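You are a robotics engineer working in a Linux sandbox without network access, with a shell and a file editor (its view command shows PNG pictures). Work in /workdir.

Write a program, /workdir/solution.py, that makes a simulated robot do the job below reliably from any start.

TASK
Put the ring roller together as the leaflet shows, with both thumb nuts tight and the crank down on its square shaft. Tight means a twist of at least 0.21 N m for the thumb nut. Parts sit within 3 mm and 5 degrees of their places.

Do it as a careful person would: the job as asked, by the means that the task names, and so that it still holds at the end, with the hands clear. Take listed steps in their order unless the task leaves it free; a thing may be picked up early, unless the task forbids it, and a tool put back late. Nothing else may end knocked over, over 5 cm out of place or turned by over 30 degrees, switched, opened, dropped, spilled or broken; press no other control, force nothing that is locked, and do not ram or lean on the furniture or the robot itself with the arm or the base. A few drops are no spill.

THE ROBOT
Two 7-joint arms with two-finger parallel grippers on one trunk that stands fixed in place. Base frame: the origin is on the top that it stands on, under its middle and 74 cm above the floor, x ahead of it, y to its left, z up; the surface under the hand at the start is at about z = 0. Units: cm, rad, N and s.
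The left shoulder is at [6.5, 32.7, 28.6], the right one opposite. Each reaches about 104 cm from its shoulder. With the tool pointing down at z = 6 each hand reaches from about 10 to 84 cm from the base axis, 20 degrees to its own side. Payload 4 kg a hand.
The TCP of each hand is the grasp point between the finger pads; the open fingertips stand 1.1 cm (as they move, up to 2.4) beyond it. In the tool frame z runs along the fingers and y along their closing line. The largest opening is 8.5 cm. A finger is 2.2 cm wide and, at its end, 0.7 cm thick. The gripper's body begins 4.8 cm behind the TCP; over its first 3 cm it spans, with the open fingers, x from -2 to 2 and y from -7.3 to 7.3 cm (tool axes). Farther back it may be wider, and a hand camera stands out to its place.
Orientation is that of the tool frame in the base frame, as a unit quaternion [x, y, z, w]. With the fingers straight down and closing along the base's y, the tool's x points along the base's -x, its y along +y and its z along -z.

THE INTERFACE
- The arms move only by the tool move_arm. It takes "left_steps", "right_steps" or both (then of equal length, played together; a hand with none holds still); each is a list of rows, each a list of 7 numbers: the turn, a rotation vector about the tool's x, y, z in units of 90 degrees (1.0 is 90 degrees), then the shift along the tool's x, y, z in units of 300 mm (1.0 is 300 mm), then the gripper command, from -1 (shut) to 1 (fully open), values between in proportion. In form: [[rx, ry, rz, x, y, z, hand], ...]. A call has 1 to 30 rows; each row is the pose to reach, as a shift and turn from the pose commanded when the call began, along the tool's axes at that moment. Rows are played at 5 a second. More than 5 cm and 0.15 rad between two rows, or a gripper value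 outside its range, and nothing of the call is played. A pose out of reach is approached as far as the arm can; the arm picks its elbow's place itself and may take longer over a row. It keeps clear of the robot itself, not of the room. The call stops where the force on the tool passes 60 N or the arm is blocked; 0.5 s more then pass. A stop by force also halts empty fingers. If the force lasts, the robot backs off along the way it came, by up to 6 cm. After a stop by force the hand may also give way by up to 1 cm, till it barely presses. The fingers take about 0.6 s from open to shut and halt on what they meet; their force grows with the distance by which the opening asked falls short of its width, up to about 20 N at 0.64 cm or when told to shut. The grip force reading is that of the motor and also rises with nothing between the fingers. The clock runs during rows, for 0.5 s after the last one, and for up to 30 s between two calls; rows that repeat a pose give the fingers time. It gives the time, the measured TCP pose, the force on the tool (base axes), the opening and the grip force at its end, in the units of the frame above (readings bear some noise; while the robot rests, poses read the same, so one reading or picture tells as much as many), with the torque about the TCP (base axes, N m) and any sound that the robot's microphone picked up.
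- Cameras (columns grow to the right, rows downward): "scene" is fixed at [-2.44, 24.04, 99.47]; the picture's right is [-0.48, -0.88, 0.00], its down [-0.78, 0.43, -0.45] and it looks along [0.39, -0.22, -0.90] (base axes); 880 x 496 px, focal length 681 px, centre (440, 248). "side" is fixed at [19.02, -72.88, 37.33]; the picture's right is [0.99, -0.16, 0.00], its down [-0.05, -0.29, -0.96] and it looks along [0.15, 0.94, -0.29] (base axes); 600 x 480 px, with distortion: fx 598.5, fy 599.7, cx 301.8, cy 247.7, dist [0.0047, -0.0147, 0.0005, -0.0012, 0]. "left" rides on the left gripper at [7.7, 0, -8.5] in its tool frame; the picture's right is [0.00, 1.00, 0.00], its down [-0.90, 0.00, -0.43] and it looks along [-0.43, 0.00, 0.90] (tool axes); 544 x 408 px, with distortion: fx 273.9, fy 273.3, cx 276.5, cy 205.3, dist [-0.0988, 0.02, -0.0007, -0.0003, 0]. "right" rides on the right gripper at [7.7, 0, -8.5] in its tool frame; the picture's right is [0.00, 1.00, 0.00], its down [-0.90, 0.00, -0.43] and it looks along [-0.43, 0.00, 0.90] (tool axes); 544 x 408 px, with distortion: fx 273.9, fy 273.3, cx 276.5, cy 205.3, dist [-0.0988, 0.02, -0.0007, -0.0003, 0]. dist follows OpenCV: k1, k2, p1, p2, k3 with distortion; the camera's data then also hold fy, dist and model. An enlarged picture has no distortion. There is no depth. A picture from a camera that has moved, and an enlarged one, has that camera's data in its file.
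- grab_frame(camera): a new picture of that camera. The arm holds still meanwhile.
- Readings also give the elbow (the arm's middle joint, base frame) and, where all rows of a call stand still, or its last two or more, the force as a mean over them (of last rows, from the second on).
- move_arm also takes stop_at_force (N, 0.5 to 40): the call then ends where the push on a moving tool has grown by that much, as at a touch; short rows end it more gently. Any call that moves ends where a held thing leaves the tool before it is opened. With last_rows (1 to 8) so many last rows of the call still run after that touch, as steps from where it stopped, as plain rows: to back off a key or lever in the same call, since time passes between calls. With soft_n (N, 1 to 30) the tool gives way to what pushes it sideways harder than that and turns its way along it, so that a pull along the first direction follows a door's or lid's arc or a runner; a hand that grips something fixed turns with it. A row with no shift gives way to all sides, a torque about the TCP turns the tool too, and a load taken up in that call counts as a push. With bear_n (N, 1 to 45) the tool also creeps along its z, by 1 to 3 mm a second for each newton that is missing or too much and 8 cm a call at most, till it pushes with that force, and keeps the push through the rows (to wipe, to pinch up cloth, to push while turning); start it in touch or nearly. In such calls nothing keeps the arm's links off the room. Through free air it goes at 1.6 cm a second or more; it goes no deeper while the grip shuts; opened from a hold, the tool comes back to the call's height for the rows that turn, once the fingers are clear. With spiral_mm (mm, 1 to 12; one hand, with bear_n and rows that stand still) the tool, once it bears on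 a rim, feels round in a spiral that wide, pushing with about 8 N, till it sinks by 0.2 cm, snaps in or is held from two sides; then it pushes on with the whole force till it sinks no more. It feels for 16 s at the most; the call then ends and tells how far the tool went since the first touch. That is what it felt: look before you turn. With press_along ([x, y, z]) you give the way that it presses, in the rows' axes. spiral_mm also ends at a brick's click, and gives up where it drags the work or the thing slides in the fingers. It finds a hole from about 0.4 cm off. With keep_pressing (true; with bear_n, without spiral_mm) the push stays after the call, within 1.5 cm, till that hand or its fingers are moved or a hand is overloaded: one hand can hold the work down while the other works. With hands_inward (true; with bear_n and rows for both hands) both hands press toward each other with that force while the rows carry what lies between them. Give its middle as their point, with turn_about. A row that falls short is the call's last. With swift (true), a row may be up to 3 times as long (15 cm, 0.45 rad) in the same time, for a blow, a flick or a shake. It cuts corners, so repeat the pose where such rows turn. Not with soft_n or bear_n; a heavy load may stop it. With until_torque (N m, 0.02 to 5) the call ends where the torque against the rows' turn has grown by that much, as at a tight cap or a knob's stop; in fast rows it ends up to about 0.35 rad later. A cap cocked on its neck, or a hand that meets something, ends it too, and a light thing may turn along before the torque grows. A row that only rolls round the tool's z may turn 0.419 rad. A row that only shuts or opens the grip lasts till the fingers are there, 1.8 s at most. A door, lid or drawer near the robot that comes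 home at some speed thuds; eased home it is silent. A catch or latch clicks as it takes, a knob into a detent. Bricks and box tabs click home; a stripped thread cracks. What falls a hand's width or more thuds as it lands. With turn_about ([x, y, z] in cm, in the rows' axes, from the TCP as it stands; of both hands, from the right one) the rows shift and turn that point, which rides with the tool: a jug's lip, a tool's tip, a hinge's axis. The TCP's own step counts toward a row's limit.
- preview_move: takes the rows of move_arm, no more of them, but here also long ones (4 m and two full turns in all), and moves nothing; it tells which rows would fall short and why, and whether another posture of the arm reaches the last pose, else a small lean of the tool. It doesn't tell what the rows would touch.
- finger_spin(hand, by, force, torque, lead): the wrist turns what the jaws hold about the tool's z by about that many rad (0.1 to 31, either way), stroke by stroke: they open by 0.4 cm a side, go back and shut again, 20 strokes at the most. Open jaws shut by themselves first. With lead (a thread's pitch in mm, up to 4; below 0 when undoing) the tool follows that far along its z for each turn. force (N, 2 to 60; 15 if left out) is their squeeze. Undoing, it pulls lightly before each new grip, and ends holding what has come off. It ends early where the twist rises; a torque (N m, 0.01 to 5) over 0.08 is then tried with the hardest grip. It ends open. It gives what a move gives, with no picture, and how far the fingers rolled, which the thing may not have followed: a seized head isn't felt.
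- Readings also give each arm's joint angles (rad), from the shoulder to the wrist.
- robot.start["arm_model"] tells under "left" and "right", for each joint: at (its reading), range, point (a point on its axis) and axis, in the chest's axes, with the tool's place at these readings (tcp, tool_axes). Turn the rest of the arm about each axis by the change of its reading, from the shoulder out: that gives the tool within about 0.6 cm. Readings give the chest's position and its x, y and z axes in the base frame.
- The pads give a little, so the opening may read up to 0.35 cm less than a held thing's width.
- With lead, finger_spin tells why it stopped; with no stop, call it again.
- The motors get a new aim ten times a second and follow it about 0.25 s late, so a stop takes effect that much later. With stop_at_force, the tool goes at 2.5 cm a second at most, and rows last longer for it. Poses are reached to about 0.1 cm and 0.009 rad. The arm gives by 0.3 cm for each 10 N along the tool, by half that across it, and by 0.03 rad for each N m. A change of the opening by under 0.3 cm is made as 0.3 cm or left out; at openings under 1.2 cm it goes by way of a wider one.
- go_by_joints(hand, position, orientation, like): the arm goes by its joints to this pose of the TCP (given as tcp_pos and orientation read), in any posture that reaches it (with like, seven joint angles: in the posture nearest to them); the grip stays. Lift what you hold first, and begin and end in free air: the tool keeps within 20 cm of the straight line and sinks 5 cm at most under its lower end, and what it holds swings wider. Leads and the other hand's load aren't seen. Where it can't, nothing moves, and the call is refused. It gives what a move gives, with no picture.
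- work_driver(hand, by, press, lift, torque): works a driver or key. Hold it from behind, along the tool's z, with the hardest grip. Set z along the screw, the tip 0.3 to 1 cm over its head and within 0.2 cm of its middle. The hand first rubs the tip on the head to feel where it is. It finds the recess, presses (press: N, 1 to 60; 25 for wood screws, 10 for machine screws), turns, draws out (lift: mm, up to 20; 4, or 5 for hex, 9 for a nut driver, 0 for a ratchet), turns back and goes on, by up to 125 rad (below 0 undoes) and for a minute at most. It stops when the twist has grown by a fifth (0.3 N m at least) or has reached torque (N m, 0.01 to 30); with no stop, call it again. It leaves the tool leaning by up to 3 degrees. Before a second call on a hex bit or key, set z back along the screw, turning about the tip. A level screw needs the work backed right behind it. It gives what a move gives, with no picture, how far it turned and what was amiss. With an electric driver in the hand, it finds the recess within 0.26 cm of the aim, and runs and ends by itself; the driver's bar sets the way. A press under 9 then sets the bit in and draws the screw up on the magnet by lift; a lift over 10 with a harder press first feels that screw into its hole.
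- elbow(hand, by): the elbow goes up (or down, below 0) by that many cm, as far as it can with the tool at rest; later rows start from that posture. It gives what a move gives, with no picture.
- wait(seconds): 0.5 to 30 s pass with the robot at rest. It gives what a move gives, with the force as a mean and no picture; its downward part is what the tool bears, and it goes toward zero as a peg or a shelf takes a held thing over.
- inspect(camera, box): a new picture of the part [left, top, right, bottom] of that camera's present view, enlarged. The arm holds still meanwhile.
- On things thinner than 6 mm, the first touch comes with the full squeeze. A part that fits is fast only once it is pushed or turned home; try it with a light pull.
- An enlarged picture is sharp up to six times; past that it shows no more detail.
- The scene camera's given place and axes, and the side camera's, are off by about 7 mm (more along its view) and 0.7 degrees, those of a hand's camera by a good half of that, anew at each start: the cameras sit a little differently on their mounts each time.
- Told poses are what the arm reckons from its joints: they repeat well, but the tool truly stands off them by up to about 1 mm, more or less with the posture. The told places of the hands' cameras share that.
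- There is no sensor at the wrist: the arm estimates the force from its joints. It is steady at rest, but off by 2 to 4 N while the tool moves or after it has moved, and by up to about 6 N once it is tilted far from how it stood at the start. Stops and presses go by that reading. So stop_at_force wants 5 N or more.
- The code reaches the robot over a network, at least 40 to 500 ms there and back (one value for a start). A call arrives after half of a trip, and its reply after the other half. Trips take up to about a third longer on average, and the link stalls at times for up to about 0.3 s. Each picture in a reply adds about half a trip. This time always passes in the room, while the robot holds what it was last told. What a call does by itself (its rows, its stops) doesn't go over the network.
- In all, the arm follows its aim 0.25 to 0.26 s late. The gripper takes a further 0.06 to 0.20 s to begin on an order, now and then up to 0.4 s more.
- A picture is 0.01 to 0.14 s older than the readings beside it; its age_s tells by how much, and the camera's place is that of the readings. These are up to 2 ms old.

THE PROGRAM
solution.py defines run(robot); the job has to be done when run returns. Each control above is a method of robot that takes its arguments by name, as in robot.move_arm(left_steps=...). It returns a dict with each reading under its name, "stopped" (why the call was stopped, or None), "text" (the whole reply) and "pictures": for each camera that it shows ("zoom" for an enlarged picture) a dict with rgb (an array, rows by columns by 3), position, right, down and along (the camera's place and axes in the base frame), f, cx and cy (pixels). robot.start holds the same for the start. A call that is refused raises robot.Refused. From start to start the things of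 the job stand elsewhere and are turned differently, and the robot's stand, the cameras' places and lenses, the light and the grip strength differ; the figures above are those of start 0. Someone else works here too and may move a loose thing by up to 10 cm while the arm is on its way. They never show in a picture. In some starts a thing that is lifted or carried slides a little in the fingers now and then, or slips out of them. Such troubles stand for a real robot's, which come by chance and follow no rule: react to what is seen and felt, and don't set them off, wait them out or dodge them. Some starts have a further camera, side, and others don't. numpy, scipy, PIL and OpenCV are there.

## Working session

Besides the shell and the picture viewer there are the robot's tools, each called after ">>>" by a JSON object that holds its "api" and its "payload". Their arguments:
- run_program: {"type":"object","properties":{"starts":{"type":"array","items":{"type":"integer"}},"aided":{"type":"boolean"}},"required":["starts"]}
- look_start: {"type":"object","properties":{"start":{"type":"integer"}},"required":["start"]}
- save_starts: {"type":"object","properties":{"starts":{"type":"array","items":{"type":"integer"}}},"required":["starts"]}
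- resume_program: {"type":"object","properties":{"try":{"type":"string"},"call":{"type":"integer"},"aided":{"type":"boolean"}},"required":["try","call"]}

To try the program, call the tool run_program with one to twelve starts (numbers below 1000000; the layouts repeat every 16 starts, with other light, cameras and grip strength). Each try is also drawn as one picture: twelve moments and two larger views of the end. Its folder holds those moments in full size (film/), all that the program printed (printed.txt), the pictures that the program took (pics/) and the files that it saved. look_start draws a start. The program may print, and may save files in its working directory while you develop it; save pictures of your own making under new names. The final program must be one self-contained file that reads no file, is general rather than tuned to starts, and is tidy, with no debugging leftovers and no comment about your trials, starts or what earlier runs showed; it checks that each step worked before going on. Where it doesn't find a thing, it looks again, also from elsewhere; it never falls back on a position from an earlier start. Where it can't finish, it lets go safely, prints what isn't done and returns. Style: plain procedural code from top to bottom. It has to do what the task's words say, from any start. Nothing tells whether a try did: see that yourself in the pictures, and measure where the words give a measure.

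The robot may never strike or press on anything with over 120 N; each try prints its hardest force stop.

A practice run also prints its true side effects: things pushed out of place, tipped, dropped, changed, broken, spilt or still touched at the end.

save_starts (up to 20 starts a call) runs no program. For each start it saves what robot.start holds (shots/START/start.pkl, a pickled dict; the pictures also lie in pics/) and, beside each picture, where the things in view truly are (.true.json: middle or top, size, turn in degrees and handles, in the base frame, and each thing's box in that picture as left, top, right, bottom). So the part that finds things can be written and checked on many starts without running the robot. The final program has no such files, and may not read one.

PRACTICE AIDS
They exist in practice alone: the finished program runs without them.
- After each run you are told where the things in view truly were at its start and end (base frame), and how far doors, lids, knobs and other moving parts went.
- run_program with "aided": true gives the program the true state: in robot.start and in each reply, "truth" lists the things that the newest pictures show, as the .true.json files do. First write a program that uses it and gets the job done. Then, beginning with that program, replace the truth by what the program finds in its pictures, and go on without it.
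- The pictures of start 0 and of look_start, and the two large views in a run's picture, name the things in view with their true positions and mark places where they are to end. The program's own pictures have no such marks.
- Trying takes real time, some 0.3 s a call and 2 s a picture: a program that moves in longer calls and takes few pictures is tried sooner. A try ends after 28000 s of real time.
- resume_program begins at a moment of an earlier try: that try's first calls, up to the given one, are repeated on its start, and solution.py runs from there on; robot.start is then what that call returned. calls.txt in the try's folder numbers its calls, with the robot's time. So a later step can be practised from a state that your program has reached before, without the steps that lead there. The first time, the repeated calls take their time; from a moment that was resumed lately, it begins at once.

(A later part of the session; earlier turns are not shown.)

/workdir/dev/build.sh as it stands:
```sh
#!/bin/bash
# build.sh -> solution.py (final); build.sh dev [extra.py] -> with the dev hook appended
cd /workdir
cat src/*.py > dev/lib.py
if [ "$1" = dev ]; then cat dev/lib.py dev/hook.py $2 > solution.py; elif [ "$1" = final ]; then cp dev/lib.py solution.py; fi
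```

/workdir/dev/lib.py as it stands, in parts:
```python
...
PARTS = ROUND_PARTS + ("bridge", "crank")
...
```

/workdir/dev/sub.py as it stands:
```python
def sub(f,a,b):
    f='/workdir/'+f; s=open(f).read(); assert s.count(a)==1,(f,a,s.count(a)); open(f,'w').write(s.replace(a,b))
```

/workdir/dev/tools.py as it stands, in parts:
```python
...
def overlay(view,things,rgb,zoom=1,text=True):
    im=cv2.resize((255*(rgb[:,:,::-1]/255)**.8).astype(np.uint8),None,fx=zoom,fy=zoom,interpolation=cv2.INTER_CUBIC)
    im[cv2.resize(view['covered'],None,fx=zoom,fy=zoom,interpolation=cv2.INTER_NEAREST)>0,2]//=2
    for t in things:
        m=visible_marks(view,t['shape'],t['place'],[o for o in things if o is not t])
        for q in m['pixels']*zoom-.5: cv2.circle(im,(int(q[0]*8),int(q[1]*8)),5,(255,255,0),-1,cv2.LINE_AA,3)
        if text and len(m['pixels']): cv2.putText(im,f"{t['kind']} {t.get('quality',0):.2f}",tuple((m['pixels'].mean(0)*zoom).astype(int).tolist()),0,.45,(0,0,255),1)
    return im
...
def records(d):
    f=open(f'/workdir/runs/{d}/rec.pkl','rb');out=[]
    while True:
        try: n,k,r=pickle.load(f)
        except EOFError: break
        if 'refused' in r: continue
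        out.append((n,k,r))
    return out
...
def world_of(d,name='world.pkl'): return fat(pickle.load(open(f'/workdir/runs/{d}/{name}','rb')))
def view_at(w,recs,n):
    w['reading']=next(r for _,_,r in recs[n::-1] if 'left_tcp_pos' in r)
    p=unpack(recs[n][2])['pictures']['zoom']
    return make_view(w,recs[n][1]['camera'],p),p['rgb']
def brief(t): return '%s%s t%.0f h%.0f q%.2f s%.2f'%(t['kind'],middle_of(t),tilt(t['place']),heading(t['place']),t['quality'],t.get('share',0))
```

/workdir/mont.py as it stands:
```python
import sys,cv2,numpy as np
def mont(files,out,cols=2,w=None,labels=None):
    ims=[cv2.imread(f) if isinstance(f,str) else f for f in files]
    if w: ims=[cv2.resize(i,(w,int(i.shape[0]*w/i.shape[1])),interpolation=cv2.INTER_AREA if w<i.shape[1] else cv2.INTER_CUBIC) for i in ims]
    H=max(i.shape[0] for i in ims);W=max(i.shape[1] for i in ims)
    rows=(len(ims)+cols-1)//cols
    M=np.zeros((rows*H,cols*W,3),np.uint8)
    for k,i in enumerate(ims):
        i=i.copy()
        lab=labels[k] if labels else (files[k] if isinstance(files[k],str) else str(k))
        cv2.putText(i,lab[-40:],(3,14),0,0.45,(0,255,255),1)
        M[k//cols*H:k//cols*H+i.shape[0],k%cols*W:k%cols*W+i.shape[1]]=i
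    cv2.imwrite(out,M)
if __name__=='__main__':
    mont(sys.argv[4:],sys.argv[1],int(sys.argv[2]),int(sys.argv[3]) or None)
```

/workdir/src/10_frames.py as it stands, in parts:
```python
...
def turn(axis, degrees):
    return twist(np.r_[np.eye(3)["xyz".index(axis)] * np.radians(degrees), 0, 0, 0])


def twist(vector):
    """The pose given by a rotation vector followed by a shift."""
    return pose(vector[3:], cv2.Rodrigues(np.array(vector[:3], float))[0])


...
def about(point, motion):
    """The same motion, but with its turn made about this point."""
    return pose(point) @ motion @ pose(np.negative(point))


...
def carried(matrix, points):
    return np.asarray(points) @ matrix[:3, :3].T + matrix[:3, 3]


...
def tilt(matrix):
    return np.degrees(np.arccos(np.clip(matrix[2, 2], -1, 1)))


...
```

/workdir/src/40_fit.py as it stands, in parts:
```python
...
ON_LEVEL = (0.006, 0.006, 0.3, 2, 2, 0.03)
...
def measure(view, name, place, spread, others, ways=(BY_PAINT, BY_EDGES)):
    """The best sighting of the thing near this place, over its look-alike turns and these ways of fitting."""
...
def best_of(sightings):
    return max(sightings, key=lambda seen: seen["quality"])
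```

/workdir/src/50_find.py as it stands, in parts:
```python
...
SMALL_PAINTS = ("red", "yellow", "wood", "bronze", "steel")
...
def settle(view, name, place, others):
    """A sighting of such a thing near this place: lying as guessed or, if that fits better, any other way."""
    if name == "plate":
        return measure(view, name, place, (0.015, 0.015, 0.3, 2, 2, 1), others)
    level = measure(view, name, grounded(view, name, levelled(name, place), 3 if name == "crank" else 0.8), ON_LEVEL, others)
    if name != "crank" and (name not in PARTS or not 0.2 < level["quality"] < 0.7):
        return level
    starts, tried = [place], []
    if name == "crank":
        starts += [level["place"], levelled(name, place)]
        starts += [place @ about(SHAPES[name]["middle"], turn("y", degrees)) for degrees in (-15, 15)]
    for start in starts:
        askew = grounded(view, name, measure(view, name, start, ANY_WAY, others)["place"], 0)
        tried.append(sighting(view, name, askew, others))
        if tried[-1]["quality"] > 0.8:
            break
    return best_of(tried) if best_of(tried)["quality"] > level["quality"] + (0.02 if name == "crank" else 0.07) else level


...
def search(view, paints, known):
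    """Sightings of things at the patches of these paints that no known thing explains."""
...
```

```bash
cd /workdir/dev; time python t_search.py 015_start79 015_start65 015_start71 015_start75 014_start64 014_start77 014_start70 014_start78 2>&1 | cut -c1-160; python t_crank.py 015_start75 014_start77 014_start70 | cut -c1-200
```

```text
015_start79 #99 right FALSE nut[46.21 13.33  0.95] t172 h-180 q0.52 s1.00
015_start79 #99 right FALSE drive[ 30.19 -28.27   2.49] t90 h-166 q0.67 s1.00
015_start79 #99 right FALSE roller[27.84 13.08  3.82] t2 h2 q0.53 s0.98
015_start79 #99 right MISS drive [ 30.7 -30.5   2.5]
015_start79 #99 right MISS nut [26.  50.4  0.8]
015_start79 #99 right MISS roller_rest [ 27.5 -21.2   1.1]
015_start79 #282 right FALSE roller[28.05 11.82  4.8 ] t3 h-2 q0.58 s0.85
015_start65 #24 scene MISS crank_rest [ 35.7 -26.2   1.8]
015_start65 #47 left MISS roller [16.7  9.9  1.5]
015_start71 #26 scene FALSE bridge[ 27.15 -22.46   2.48] t6 h-131 q0.71 s0.43
015_start71 #95 right FALSE drive[ 25.28 -41.99   2.49] t90 h-82 q0.68 s1.00
015_start71 #95 right MISS drive [ 27.5 -41.7   2.5]
015_start71 #95 right MISS roller_rest [ 17.  -41.5   1.1]
015_start71 #240 right FALSE bridge[31.42 -3.62  4.71] t4 h-0 q0.70 s0.41
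015_start71 #240 right FALSE roller[34.61 -3.86  3.5 ] t0 h-2 q0.79 s0.59
015_start75 #60 left MISS roller [32.2 50.9  1.5]
015_start75 #92 right MISS drive [31.1  7.   4.5]
014_start64 #26 scene MISS crank_rest [ 40.2 -14.    1.8]
014_start64 #187 right FALSE roller[34.54  6.07  3.51] t0 h-1 q0.80 s0.59
014_start64 #189 right FALSE bush[10.73 37.14  1.22] t99 h-157 q0.59 s0.80
014_start64 #189 right FALSE roller[27.41  2.35  3.51] t0 h-2 q0.65 s0.84
014_start77 #162 right FALSE roller[34.7  -4.02  3.5 ] t0 h-4 q0.77 s0.66
014_start77 #179 left FALSE roller_rest[ 27.61 -40.9    1.12] t0 h70 q0.76 s0.70


crank 22 [0.51 0.63 0.76]
bridge 16 [0.64 0.7  0.8 ]
crank_rest 12 [0.53 0.6  0.65]
roller_rest 16 [0.7  0.72 0.77]
bush 37 [0.76 0.83 0.86]
nut 56 [0.56 0.71 0.82]
drive 26 [0.57 0.61 0.81]
roller 50 [0.57 0.72 0.78]
cpu per view 1.70
015_start75 #236 truth [44.5  3.2  3.6] t21 fit crank[44.42  3.06  3.51] t21 h59 q0.88 s1.00
   0.1/0/0.82 0.1/0/0.82 0.6/5/0.53 0.1/0/0.82 0.1/0/0.82 0.5/4/0.60 0.1/0/0.82 0.1/0/0.82 0.1/0/0.82 0.1/0/0.82 0.1/0/0.82 0.1/0/0.82
014_start77 #164 truth [ 41.5 -14.7   1.3] t90 fit crank[ 41.63 -14.96   0.97] t89 h64 q0.80 s0.87
   0.4/2/0.81 0.5/2/0.80 0.5/2/0.79 0.4/2/0.81 0.5/2/0.80 0.5/2/0.79 0.4/2/0.81 0.5/2/0.80 0.5/2/0.79 0.4/2/0.80 0.5/2/0.80 0.5/2/0.79
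014_start77 #173 truth [35.9 18.3  1.3] t90 fit crank[36.05 18.08  1.24] t90 h120 q0.87 s0.88
   0.1/2/0.82 0.1/2/0.81 0.2/2/0.81 0.1/2/0.82 0.1/2/0.81 0.2/2/0.81 0.1/2/0.82 0.1/2/0.81 0.2/2/0.81 0.1/2/0.82 0.1/2/0.81 0.2/2/0.81
014_start77 #179 truth [35.9 18.3  1.3] t90 fit crank[35.63 17.91  1.25] t91 h121 q0.73 s1.00
   1.4/10/0.33 0.1/1/0.71 1.4/10/0.33 0.3/2/0.70 0.3/3/0.70 0.3/3/0.69 0.3/2/0.70 0.3/2/0.70 0.3/3/0.69 0.3/2/0.71 0.3/3/0.70 0.3/3/0.70
014_start70 #178 truth [ 41.4 -11.3   1.3] t90 fit crank[ 41.52 -11.43   1.21] t91 h153 q0.75 s0.88
   0.2/1/0.69 0.1/0/0.71 0.1/0/0.71 0.2/1/0.69 0.1/0/0.71 0.1/0/0.71 0.2/1/0.69 0.2/1/0.69 0.1/0/0.70 0.2/1/0.69 0.2/1/0.69 0.1/0/0.70
014_start70 #182 truth [ 41.4 -11.3   1.3] t90 fit crank[ 41.38 -11.5    1.14] t90 h153 q0.85 s0.92
   0.2/1/0.79 0.2/1/0.78 0.2/1/0.78 0.2/1/0.79 0.2/1/0.78 0.2/1/0.78 0.2/1/0.79 0.2/1/0.78 0.2/1/0.78 0.2/1/0.79 0.2/1/0.78 0.2/1/0.78
014_start70 #191 truth [ 20.  -15.8   1.3] t90 fit crank[ 19.99 -15.94   1.19] t90 h150 q0.89 s0.95
   0.1/0/0.81 0.1/0/0.81 0.1/0/0.82 0.1/0/0.81 0.1/0/0.81 0.1/0/0.81 0.1/0/0.81 0.1/0/0.80 0.1/0/0.80 0.1/0/0.81 0.1/0/0.80 0.1/0/0.80
014_start70 #196 truth [ 20.  -15.8   1.3] t90 fit crank[ 20.   -15.88   1.28] t91 h150 q0.73 s1.00
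   0.0/0/0.72 0.0/0/0.72 0.0/0/0.72 0.0/1/0.72 0.0/0/0.72 0.1/0/0.72 0.0/0/0.72 0.1/0/0.72 0.0/0/0.72 0.1/0/0.71 0.0/0/0.72 0.1/0/0.71
014_start70 #207 truth [ 17.8 -14.1   2.9] t14 fit crank[ 17.93 -14.25   2.89] t14 h44 q0.76 s1.00
   0.1/0/0.75 0.0/1/0.75 0.0/1/0.75 0.1/0/0.75 0.0/1/0.75 0.0/1/0.75 0.1/0/0.75 0.0/1/0.75 0.0/1/0.76 0.1/0/0.75 0.0/1/0.75 0.0/1/0.76
014_start70 #213 truth [ 17.8 -14.1   2.9] t14 fit crank[ 17.86 -14.28   2.89] t14 h44 q0.86 s1.00
   0.1/0/0.83 0.0/0/0.85 0.0/0/0.85 0.1/0/0.83 0.0/0/0.85 0.0/0/0.85 0.1/0/0.83 0.0/0/0.85 0.0/0/0.85 0.1/0/0.83 0.0/0/0.85 0.0/0/0.85
real	2m32.917s
user	4m58.588s
sys	0m0.474s
```

```bash
cd /workdir/dev; cat > t_c3.py <<'E'
from tools import *
ims=[]
for d,n in (('015_start79',99),('015_start71',95)):
    R=records(d);w=world_of(d);v,rgb=view_at(w,R,n)
    fixed=[t for t in w['things'] if t['kind'] in('plate','leaflet')]
    f=search(v,SMALL_PAINTS,fixed);print(d,[brief(x) for x in f])
    dr=[x for x in f if x['kind']=='drive'][0]
    fl=settle(v,'drive',dr['place']@about((0,0,3.3),turn('z',0))@about((0,0,3.3),twist(np.r_[np.pi*dr['place'][2,:3],0,0,0])),fixed)
    print(' flipped',brief(fl))
    ims.append(np.hstack([overlay(v,f,rgb,1),overlay(v,[fl],rgb,1)]))
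cv2.imwrite('/workdir/v/a.png',np.vstack(ims))
E
python t_c3.py
```

```text
015_start79 ['nut[46.21 13.33  0.95] t172 h-180 q0.52 s1.00', 'drive[ 30.19 -28.27   2.49] t90 h-166 q0.67 s1.00', 'roller[27.84 13.08  3.82] t2 h2 q0.53 s0.98']
 flipped drive[ 30.72 -30.51   2.5 ] t90 h13 q0.78 s1.00
015_start71 ['crank[ 25.63 -30.44   2.93] t14 h-165 q0.73 s0.42', 'drive[ 25.28 -41.99   2.49] t90 h-82 q0.68 s1.00']
 flipped drive[ 27.57 -41.67   2.49] t90 h98 q0.80 s1.00
```

View /workdir/v/a.png

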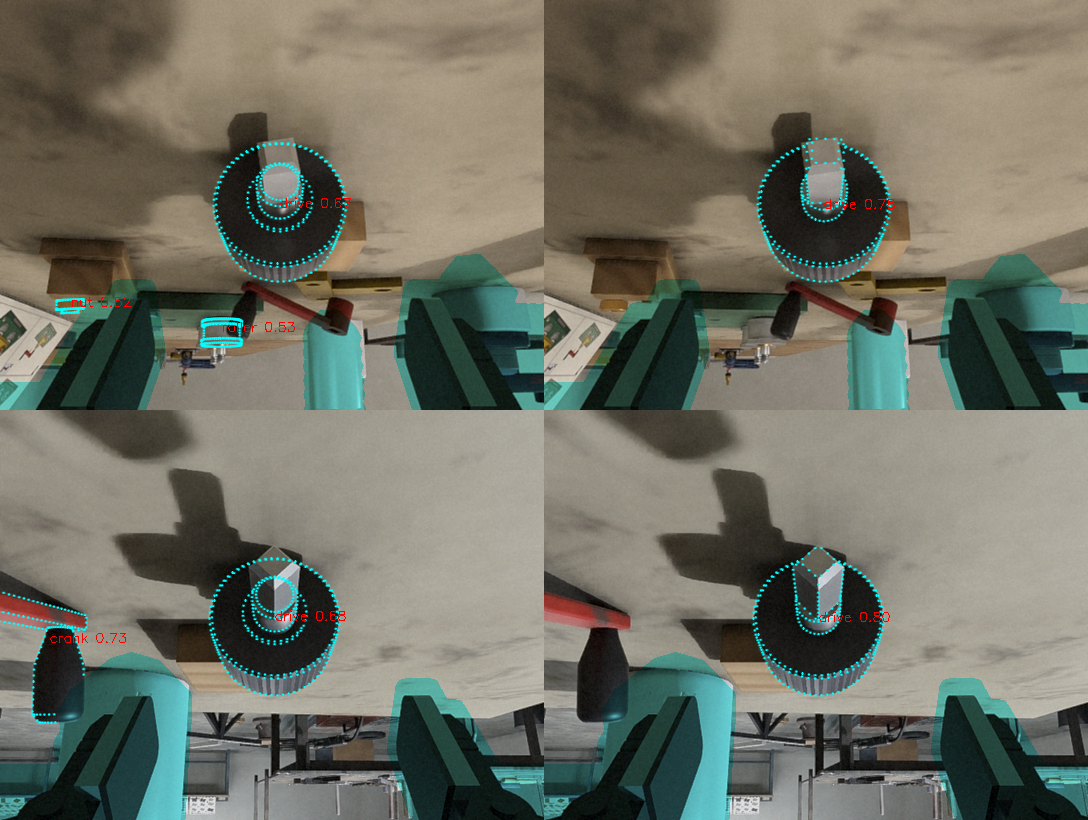

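```bash
cd /workdir; python - <<'E'
import sys; sys.path.insert(0,'dev')
from sub import sub
sub('src/50_find.py','''    if name != "crank" and (name not in PARTS or not 0.2 < level["quality"] < 0.7):
''','''    if name == "drive" and tilt(level["place"]) > 70:
        end_for_end = about(carried(level["place"], (0, 0, 3.3)), turn("z", 180)) @ level["place"]
        level = best_of([level, measure(view, name, end_for_end, ON_LEVEL, others)])
    if name != "crank" and (name not in PARTS or not 0.2 < level["quality"] < 0.7):
''')
E
dev/build.sh lib; cd dev; time python t_search.py 015_start79 015_start71 014_start64 012_start0 2>&1 | cut -c1-160; cat t_logic.py | head -70
```

```text
015_start79 #99 right FALSE nut[46.21 13.33  0.95] t172 h-180 q0.52 s1.00
015_start79 #99 right FALSE roller[27.84 13.08  3.82] t2 h2 q0.53 s0.98
015_start79 #99 right MISS nut [26.  50.4  0.8]
015_start79 #99 right MISS roller_rest [ 27.5 -21.2   1.1]
015_start79 #282 right FALSE roller[28.05 11.82  4.8 ] t3 h-2 q0.58 s0.85
015_start71 #26 scene FALSE bridge[ 27.15 -22.46   2.48] t6 h-131 q0.71 s0.43
015_start71 #95 right MISS roller_rest [ 17.  -41.5   1.1]
015_start71 #240 right FALSE bridge[31.42 -3.62  4.71] t4 h-0 q0.70 s0.41
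015_start71 #240 right FALSE roller[34.61 -3.86  3.5 ] t0 h-2 q0.79 s0.59
014_start64 #26 scene MISS crank_rest [ 40.2 -14.    1.8]
014_start64 #187 right FALSE roller[34.54  6.07  3.51] t0 h-1 q0.80 s0.59
014_start64 #189 right FALSE bush[10.73 37.14  1.22] t99 h-157 q0.59 s0.80
014_start64 #189 right FALSE roller[27.41  2.35  3.51] t0 h-2 q0.65 s0.84
012_start0 #58 left FALSE bush[28.28 10.64  3.75] t0 h2 q0.71 s0.91
012_start0 #58 left FALSE roller[18.2   6.74  1.5 ] t0 h-1 q0.73 s0.97
012_start0 #66 right FALSE bush[35.08 -0.13  4.08] t171 h179 q0.77 s1.00
012_start0 #66 right FALSE bush[28.25 10.68  3.75] t0 h2 q0.75 s0.86
012_start0 #66 right FALSE drive[17.91 -2.27  2.49] t90 h-95 q0.75 s0.77
012_start0 #69 right FALSE drive[17.88 -2.35  2.49] t90 h63 q0.73 s1.00
012_start0 #69 right FALSE roller[18.14  6.73  1.5 ] t0 h-0 q0.71 s0.77
012_start0 #77 right FALSE nut[34.95 43.69  0.75] t0 h-1 q0.83 s1.00
012_start0 #77 right FALSE drive[37.97 34.08  4.45] t0 h63 q0.82 s1.00
012_start0 #79 right FALSE nut[17.98 15.21  0.75] t0 h1 q0.73 s0.65
012_start0 #79 right FALSE roller[18.06  6.79  1.5 ] t0 h-0 q0.80 s1.00
012_start0 #87 right FALSE nut[17.97 15.2   0.76] t0 h-1 q0.73 s1.00
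012_start0 #87 right FALSE roller[18.03  7.94  1.5 ] t0 h-1 q0.78 s1.00
012_start0 #95 right FALSE nut[18.   15.16  0.76] t0 h-2 q0.83 s1.00
012_start0 #103 right FALSE nut[18.06 15.99  0.76] t0 h1 q0.80 s1.00
012_start0 #103 right FALSE roller[17.99  8.29  1.5 ] t0 h-1 q0.76 s0.48
012_start0 #105 right FALSE nut[18.07 16.01  0.75] t0 h-1 q0.70 s0.71
012_start0 #105 right FALSE roller[18.    8.29  1.5 ] t0 h-1 q0.80 s1.00
012_start0 #113 right FALSE nut[18.06 16.01  0.76] t0 h2 q0.72 s1.00
012_start0 #113 right FALSE roller[17.97  7.98  1.5 ] t0 h1 q0.79 s1.00
012_start0 #115 right FALSE nut[18.05 16.    0.75] t0 h-1 q0.72 s0.59
012_start0 #115 right FALSE roller[17.96  7.98  1.5 ] t0 h-0 q0.80 s1.00
012_start0 #123 right FALSE nut[18.06 16.01  0.76] t0 h5 q0.73 s1.00
012_start0 #123 right FALSE roller[18.01  7.95  1.51] t0 h0 q0.79 s1.00
crank 11 [0.63 0.73 0.78]
bridge 8 [0.71 0.73 0.84]
crank_rest 8 [0.59 0.6  0.65]
roller_rest 8 [0.72 0.75 0.77]
bush 19 [0.76 0.82 0.86]
nut 20 [0.69 0.7  0.81]
drive 18 [0.61 0.72 0.8 ]
roller 24 [0.64 0.72 0.8 ]
cpu per view 1.77
from tools import *
W=pickle.load(open('/workdir/dev/worlds.pkl','rb'))
class Fake:
    def __init__(s,w): s.w=w;s.rows=0;s.bad=[]
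    def move_arm(s,**kw):
        w=s.w;h='left' if 'left_steps' in kw else 'right';rows=np.array(kw[h+'_steps']);T=tool_place(w,h);prev=np.eye(4);P=[]
        assert len(rows)<=30
        for r in rows:
            D=twist(r[:6]*np.repeat([np.pi/2,30],3));e=untwist(inv(prev)@D);assert norm(e[:3])<.15 and norm(e[3:])<5,e;prev=D;P.append(T@D)
        J=joints(w,h,P);lim=np.array([2.9,2.1,2.52,3,2.03,3.0])
        if (np.abs(J)>lim).any() or J[:,2].min()<.05: s.bad.append('LIMIT%s'%np.round(J[(np.abs(J)/lim).max(1).argmax()],2))
        s.rows+=len(rows)+2.5;T=P[-1];wd=(rows[-1,6]+1)*4.25
        if wd<.01: wd=s.width
        return dict(w['reading'],**{h+'_tcp_pos':T[:3,3],h+'_orientation':Rotation.from_matrix(T[:3,:3]).as_quat(),h+'_gripper_width':wd},stopped=None)
lib.wound_up=lambda *a:0;lib.survey=lambda *a:None;lib.look=lambda *a:None;lib.notice=lambda *a:None;lib.plate_shift=lambda *a:np.eye(4);lib.run_down=lib.tighten=lambda *a:True;lib.read_square=lambda *a:None
def mh(w):
    h=w['held'];h['place']=tool_place(w,h['hand'])@inv(h['grasp']);return True
lib.measure_held=mh
def cf(w,p): w['things'].append(dict(p,place=p['goal'],seated=True));return True
lib.confirm=cf
co=lib.close_on
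def close(w,t,p):
    w['robot'].width=p['width'];aside=norm(p['goal'][:2,3]-w['plate'][:2,3])>7
    J=joints(w,p['hand'],[t['place']@p['grasp'],p['goal']@p['grasp']])
    out.append('%s%s/%s c%.1f t%.0f/%.0f o%.1f%s%s'%(t['kind'],'' if p['cost']<4.5 else np.round(middle_of(t)[:2]).astype(int),p['hand'][0],p['cost'],tilt(t['place']@p['grasp']@DOWN),tilt(p['goal']@p['grasp']@DOWN),p['opening']-p['width'],' w%.1f'%p['width'] if t['kind']=='crank' else '',
       ' ASIDE%s t%.0f'%(np.round(p['goal'][:2,3]).astype(int),tilt(p['goal'])) if aside else ' yaw%.0f'%heading(inv(w['plate'])@p['goal']) if t['kind'] in('crank','drive') else ''))
    return co(w,t,p)
lib.close_on=close
for s in map(int,sys.argv[1:] or range(16)):
    w=fat(W[s]);w['robot']=Fake(w);w['undone']=[];out=[];t0=time.process_time()
    for name,seat in STEPS:
        if not lib.fit_part(w,name,seat): out.append('FAILED '+name);break
    else: out.append('turn %s'%lib.turn_crank(w))
    print(s,'cpu %.0f rows %.0f'%(time.process_time()-t0,w['robot'].rows),' | '.join(out),w['robot'].bad)
real	1m17.618s
user	2m24.855s
sys	0m0.358s
```

```bash
cd /workdir; cp -r src dev/src_before_tidy; awk 'length>120{print FILENAME":"FNR": "length" "$0}' src/*.py; python -m pyflakes dev/lib.py 2>&1 | head; python - <<'E'
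import ast,re
s=open('dev/lib.py').read();t=ast.parse(s)
names=[n.name for n in t.body if isinstance(n,ast.FunctionDef)]+[x.id for n in t.body if isinstance(n,ast.Assign) for g in n.targets for x in ast.walk(g) if isinstance(x,ast.Name)]
print([n for n in names if len(re.findall(r'\b'+n+r'\b',s))<2])
print('no doc',[n.name for n in t.body if isinstance(n,ast.FunctionDef) and not ast.get_docstring(n) and len(n.body)>2])
E
ls runs/015_start79 runs/015_start79/pics | head -40; head -5 runs/015_start79/calls.txt
```

```text
src/21_things.py:40: 129                                    for x, z in ((front, 0), (front, 1.9 * front), (front + 2, 1.9 * front + 3.8), (19.3, 0))], 9)
src/30_views.py:79: 126             ball = middle + radius * np.vstack([ring(1, 0, sides=8)[:, order] for order in ([0, 1, 2], [2, 0, 1], [1, 2, 0])])
src/30_views.py:92: 122         world["table_colour"][camera] = np.median(colour[rows, columns] if len(rows) > 200 else np.vstack(colour), axis=0)
src/40_fit.py:193: 121         near = max((near @ turn("z", spin) for spin in spins), key=lambda spun: edge_match(view, shape, spun, others)[0])
src/50_find.py:62: 125     level = measure(view, name, grounded(view, name, levelled(name, place), 3 if name == "crank" else 0.8), ON_LEVEL, others)
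src/50_find.py:77: 122     return best_of(tried) if best_of(tried)["quality"] > level["quality"] + (0.02 if name == "crank" else 0.07) else level
src/50_find.py:86: 124         mask = cv2.morphologyEx(np.uint8(free & (view["paints"][paint] > least)), cv2.MORPH_OPEN, np.ones((3, 3), np.uint8))
src/50_find.py:112: 121             found += [(score, kind["name"], place) for score, place in guesses(view, kind, stances, box, unknown, level)]
src/60_motion.py:19: 122                  side * np.arccos(np.clip(rest[:, 2, 2], -1, 1)), np.arctan2(side * rest[:, 2, 1], -side * rest[:, 2, 0])]
src/60_motion.py:87: 121     return [[*(untwist(back @ place) / np.repeat([np.pi / 2, 30], 3)).tolist(), world["grip"][hand]] for place in places]
src/60_motion.py:121: 137     count = int(max(norm(wrists[1] - wrists[0]), norm(goal[:3, 3] - start[:3, 3]), 12 * np.abs(np.diff(angles, axis=0)).max()) / 1.5) + 2
src/60_motion.py:128: 123         gaps = [(carried(place, points)[:, :2] - foot) @ np.c_[way, way[::-1] * (1, -1)] for place, way in zip(path, away)]
src/70_survey.py:22: 127         there = paint_match(view, thing["shape"], thing["place"], in_line(view, thing["shape"], thing["place"], others)) > 0.35
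src/70_survey.py:54: 121     sure = [thing for thing in world["things"] if thing["kind"] == name and (thing["seated"] or thing["quality"] > 0.56)]
src/70_survey.py:67: 130     return [(cost, place) for cost, place in zip(costs, places) if cost < np.inf and sunk(heights, place, hand_points(OPEN)) < -3]
src/70_survey.py:88: 128 SEARCH_POINTS = tuple(np.array([x, y, 0.0]) for x, y in ((20, -45), (18, 0), (20, 45), (42, 35), (42, -35), (10, -16), (10, 16),
src/70_survey.py:95: 131         paints = [paint for paint in SMALL_PAINTS if any(KINDS[name]["paint"] == paint and missing(world, name) for name in names)]
src/70_survey.py:133: 125         pairs = [(first_cost + second_cost + effort(world, hand, first)[0] + 2 * first[:3, 0] @ second[:3, 0], first, second)
src/70_survey.py:147: 125         gaps = [untwist(inv(plate) @ told @ errors[hand] @ seen) / np.repeat([0.002, 0.04], 3) for hand, told, seen in shots]
src/80_plan.py:6: 125 ROOMS = (dict(margin=1.2, slack=2.0, cost=0.0), dict(margin=0.6, slack=1.4, cost=0.7), dict(margin=0.2, slack=0.9, cost=2.0))
src/80_plan.py:12: 125     return [dict(tool=pose(point) @ turn("x", roll) @ turn("z", yaw) @ DOWN @ turn("y", pitch) @ tip, width=width, cost=cost)
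src/80_plan.py:31: 133                  for grasp in grips((x, 0, 2.8), 1.75, reach, [yaw], range(-30, 31, 15), abs(x - 4.5) / 2 + 1.2 - reach + yaw / 120)]
src/80_plan.py:41: 122                         drive=(5.0, [(3.3, 1.3, 0), (3.3, 0.7, 0.3)]), nut=(3.0, [(0.95, 0.75, 0), (1.1, 0.25, 1)]))[name]
src/80_plan.py:42: 121     return [grasp for height, reach, cost in holds for grasp in grips((0, 0, height), width, reach, yaws, pitches, cost)]
src/80_plan.py:59: 123     """A cost for having the tool at and over these places: strain, lean, and likeness to places it has failed to reach."""
src/80_plan.py:79: 124         costs.append(taking[rows] + carrying + hardship(world, hand, ends) + np.array([cost for cost, _ in goals])[columns])
src/80_plan.py:107: 122     """A cost for leaving a part in this stance after each of these moves, higher the harder it then is to stand it up."""
src/80_plan.py:126: 135     spots = spots[((spots @ bounds[:, :2].T + bounds[:, 2]).max(1) < 2) & (pick_pixels(heights, (spots - MAP_CORNER) / MAP_CELL) == 0)]
src/80_plan.py:128: 140     onward = np.min([stretch(world, hand, spots) + stretch(world, hand, carried(world["plate"], (-3, 0, 0))[:2]) for hand in HANDS], axis=0)
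src/80_plan.py:129: 129     costs = norm(spots - middle_of(thing)[:2], axis=1) / 25 + onward + 3 * ramp(-space, -20, -10) + 3 * ramp(spots[:, 0], 42, 56)
src/90_steps.py:82: 124         return sighting(view, name, fit(view, shape, place, spread, stages, world["things"], tool[:3, :3]), world["things"])
src/90_steps.py:149: 121          + [("drive", pose((*SHAFT, 0.5))), ("bridge", pose((-3, 0, 5.5)))] + [("nut", pose((*at, 6.5))) for at in POSTS]
src/90_steps.py:257: 126         world["reading"] = world["robot"].finger_spin(hand=world["held"]["hand"], by=13, lead=10 * THREAD_LEAD, torque=torque)
src/90_steps.py:264: 122     """Looks, if need be from two places, whether a part that was let go sits at its goal; notes it as seated or loose."""
src/90_steps.py:330: 124         plan = best_plan(world, crank, [grasp for grasp in grasps_for(crank) if grasp["tool"][2, 2] < -0.8], [(0, arc[-1])])
python3.13: No module named pyflakes
['run']
no doc ['pose', 'finger_boxes', 'pick_pixels', 'tool_points', 'let_go', 'run']
runs/015_start79:
calls.txt
film
film.png
log.txt
pics
printed.txt
rec.pkl
solution.py
w_113.pkl
w_154.pkl
w_209.pkl
w_265.pkl
w_35.pkl
w_50.pkl
w_65.pkl
w_81.pkl
w_96.pkl
world.pkl

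runs/015_start79/pics:
000_left.json
000_left.png
000_right.json
000_right.png
000_scene.json
000_scene.png
000_side.json
000_side.png
006_zoom.json
006_zoom.png
009_zoom.json
009_zoom.png
013_zoom.json
013_zoom.png
019_zoom.json
019_zoom.png
023_zoom.json
023_zoom.png
027_zoom.json
1 3.7 s move_arm
2 4.4 s move_arm
3 9.6 s move_arm
4 12.2 s move_arm
5 12.2 s inspect
```

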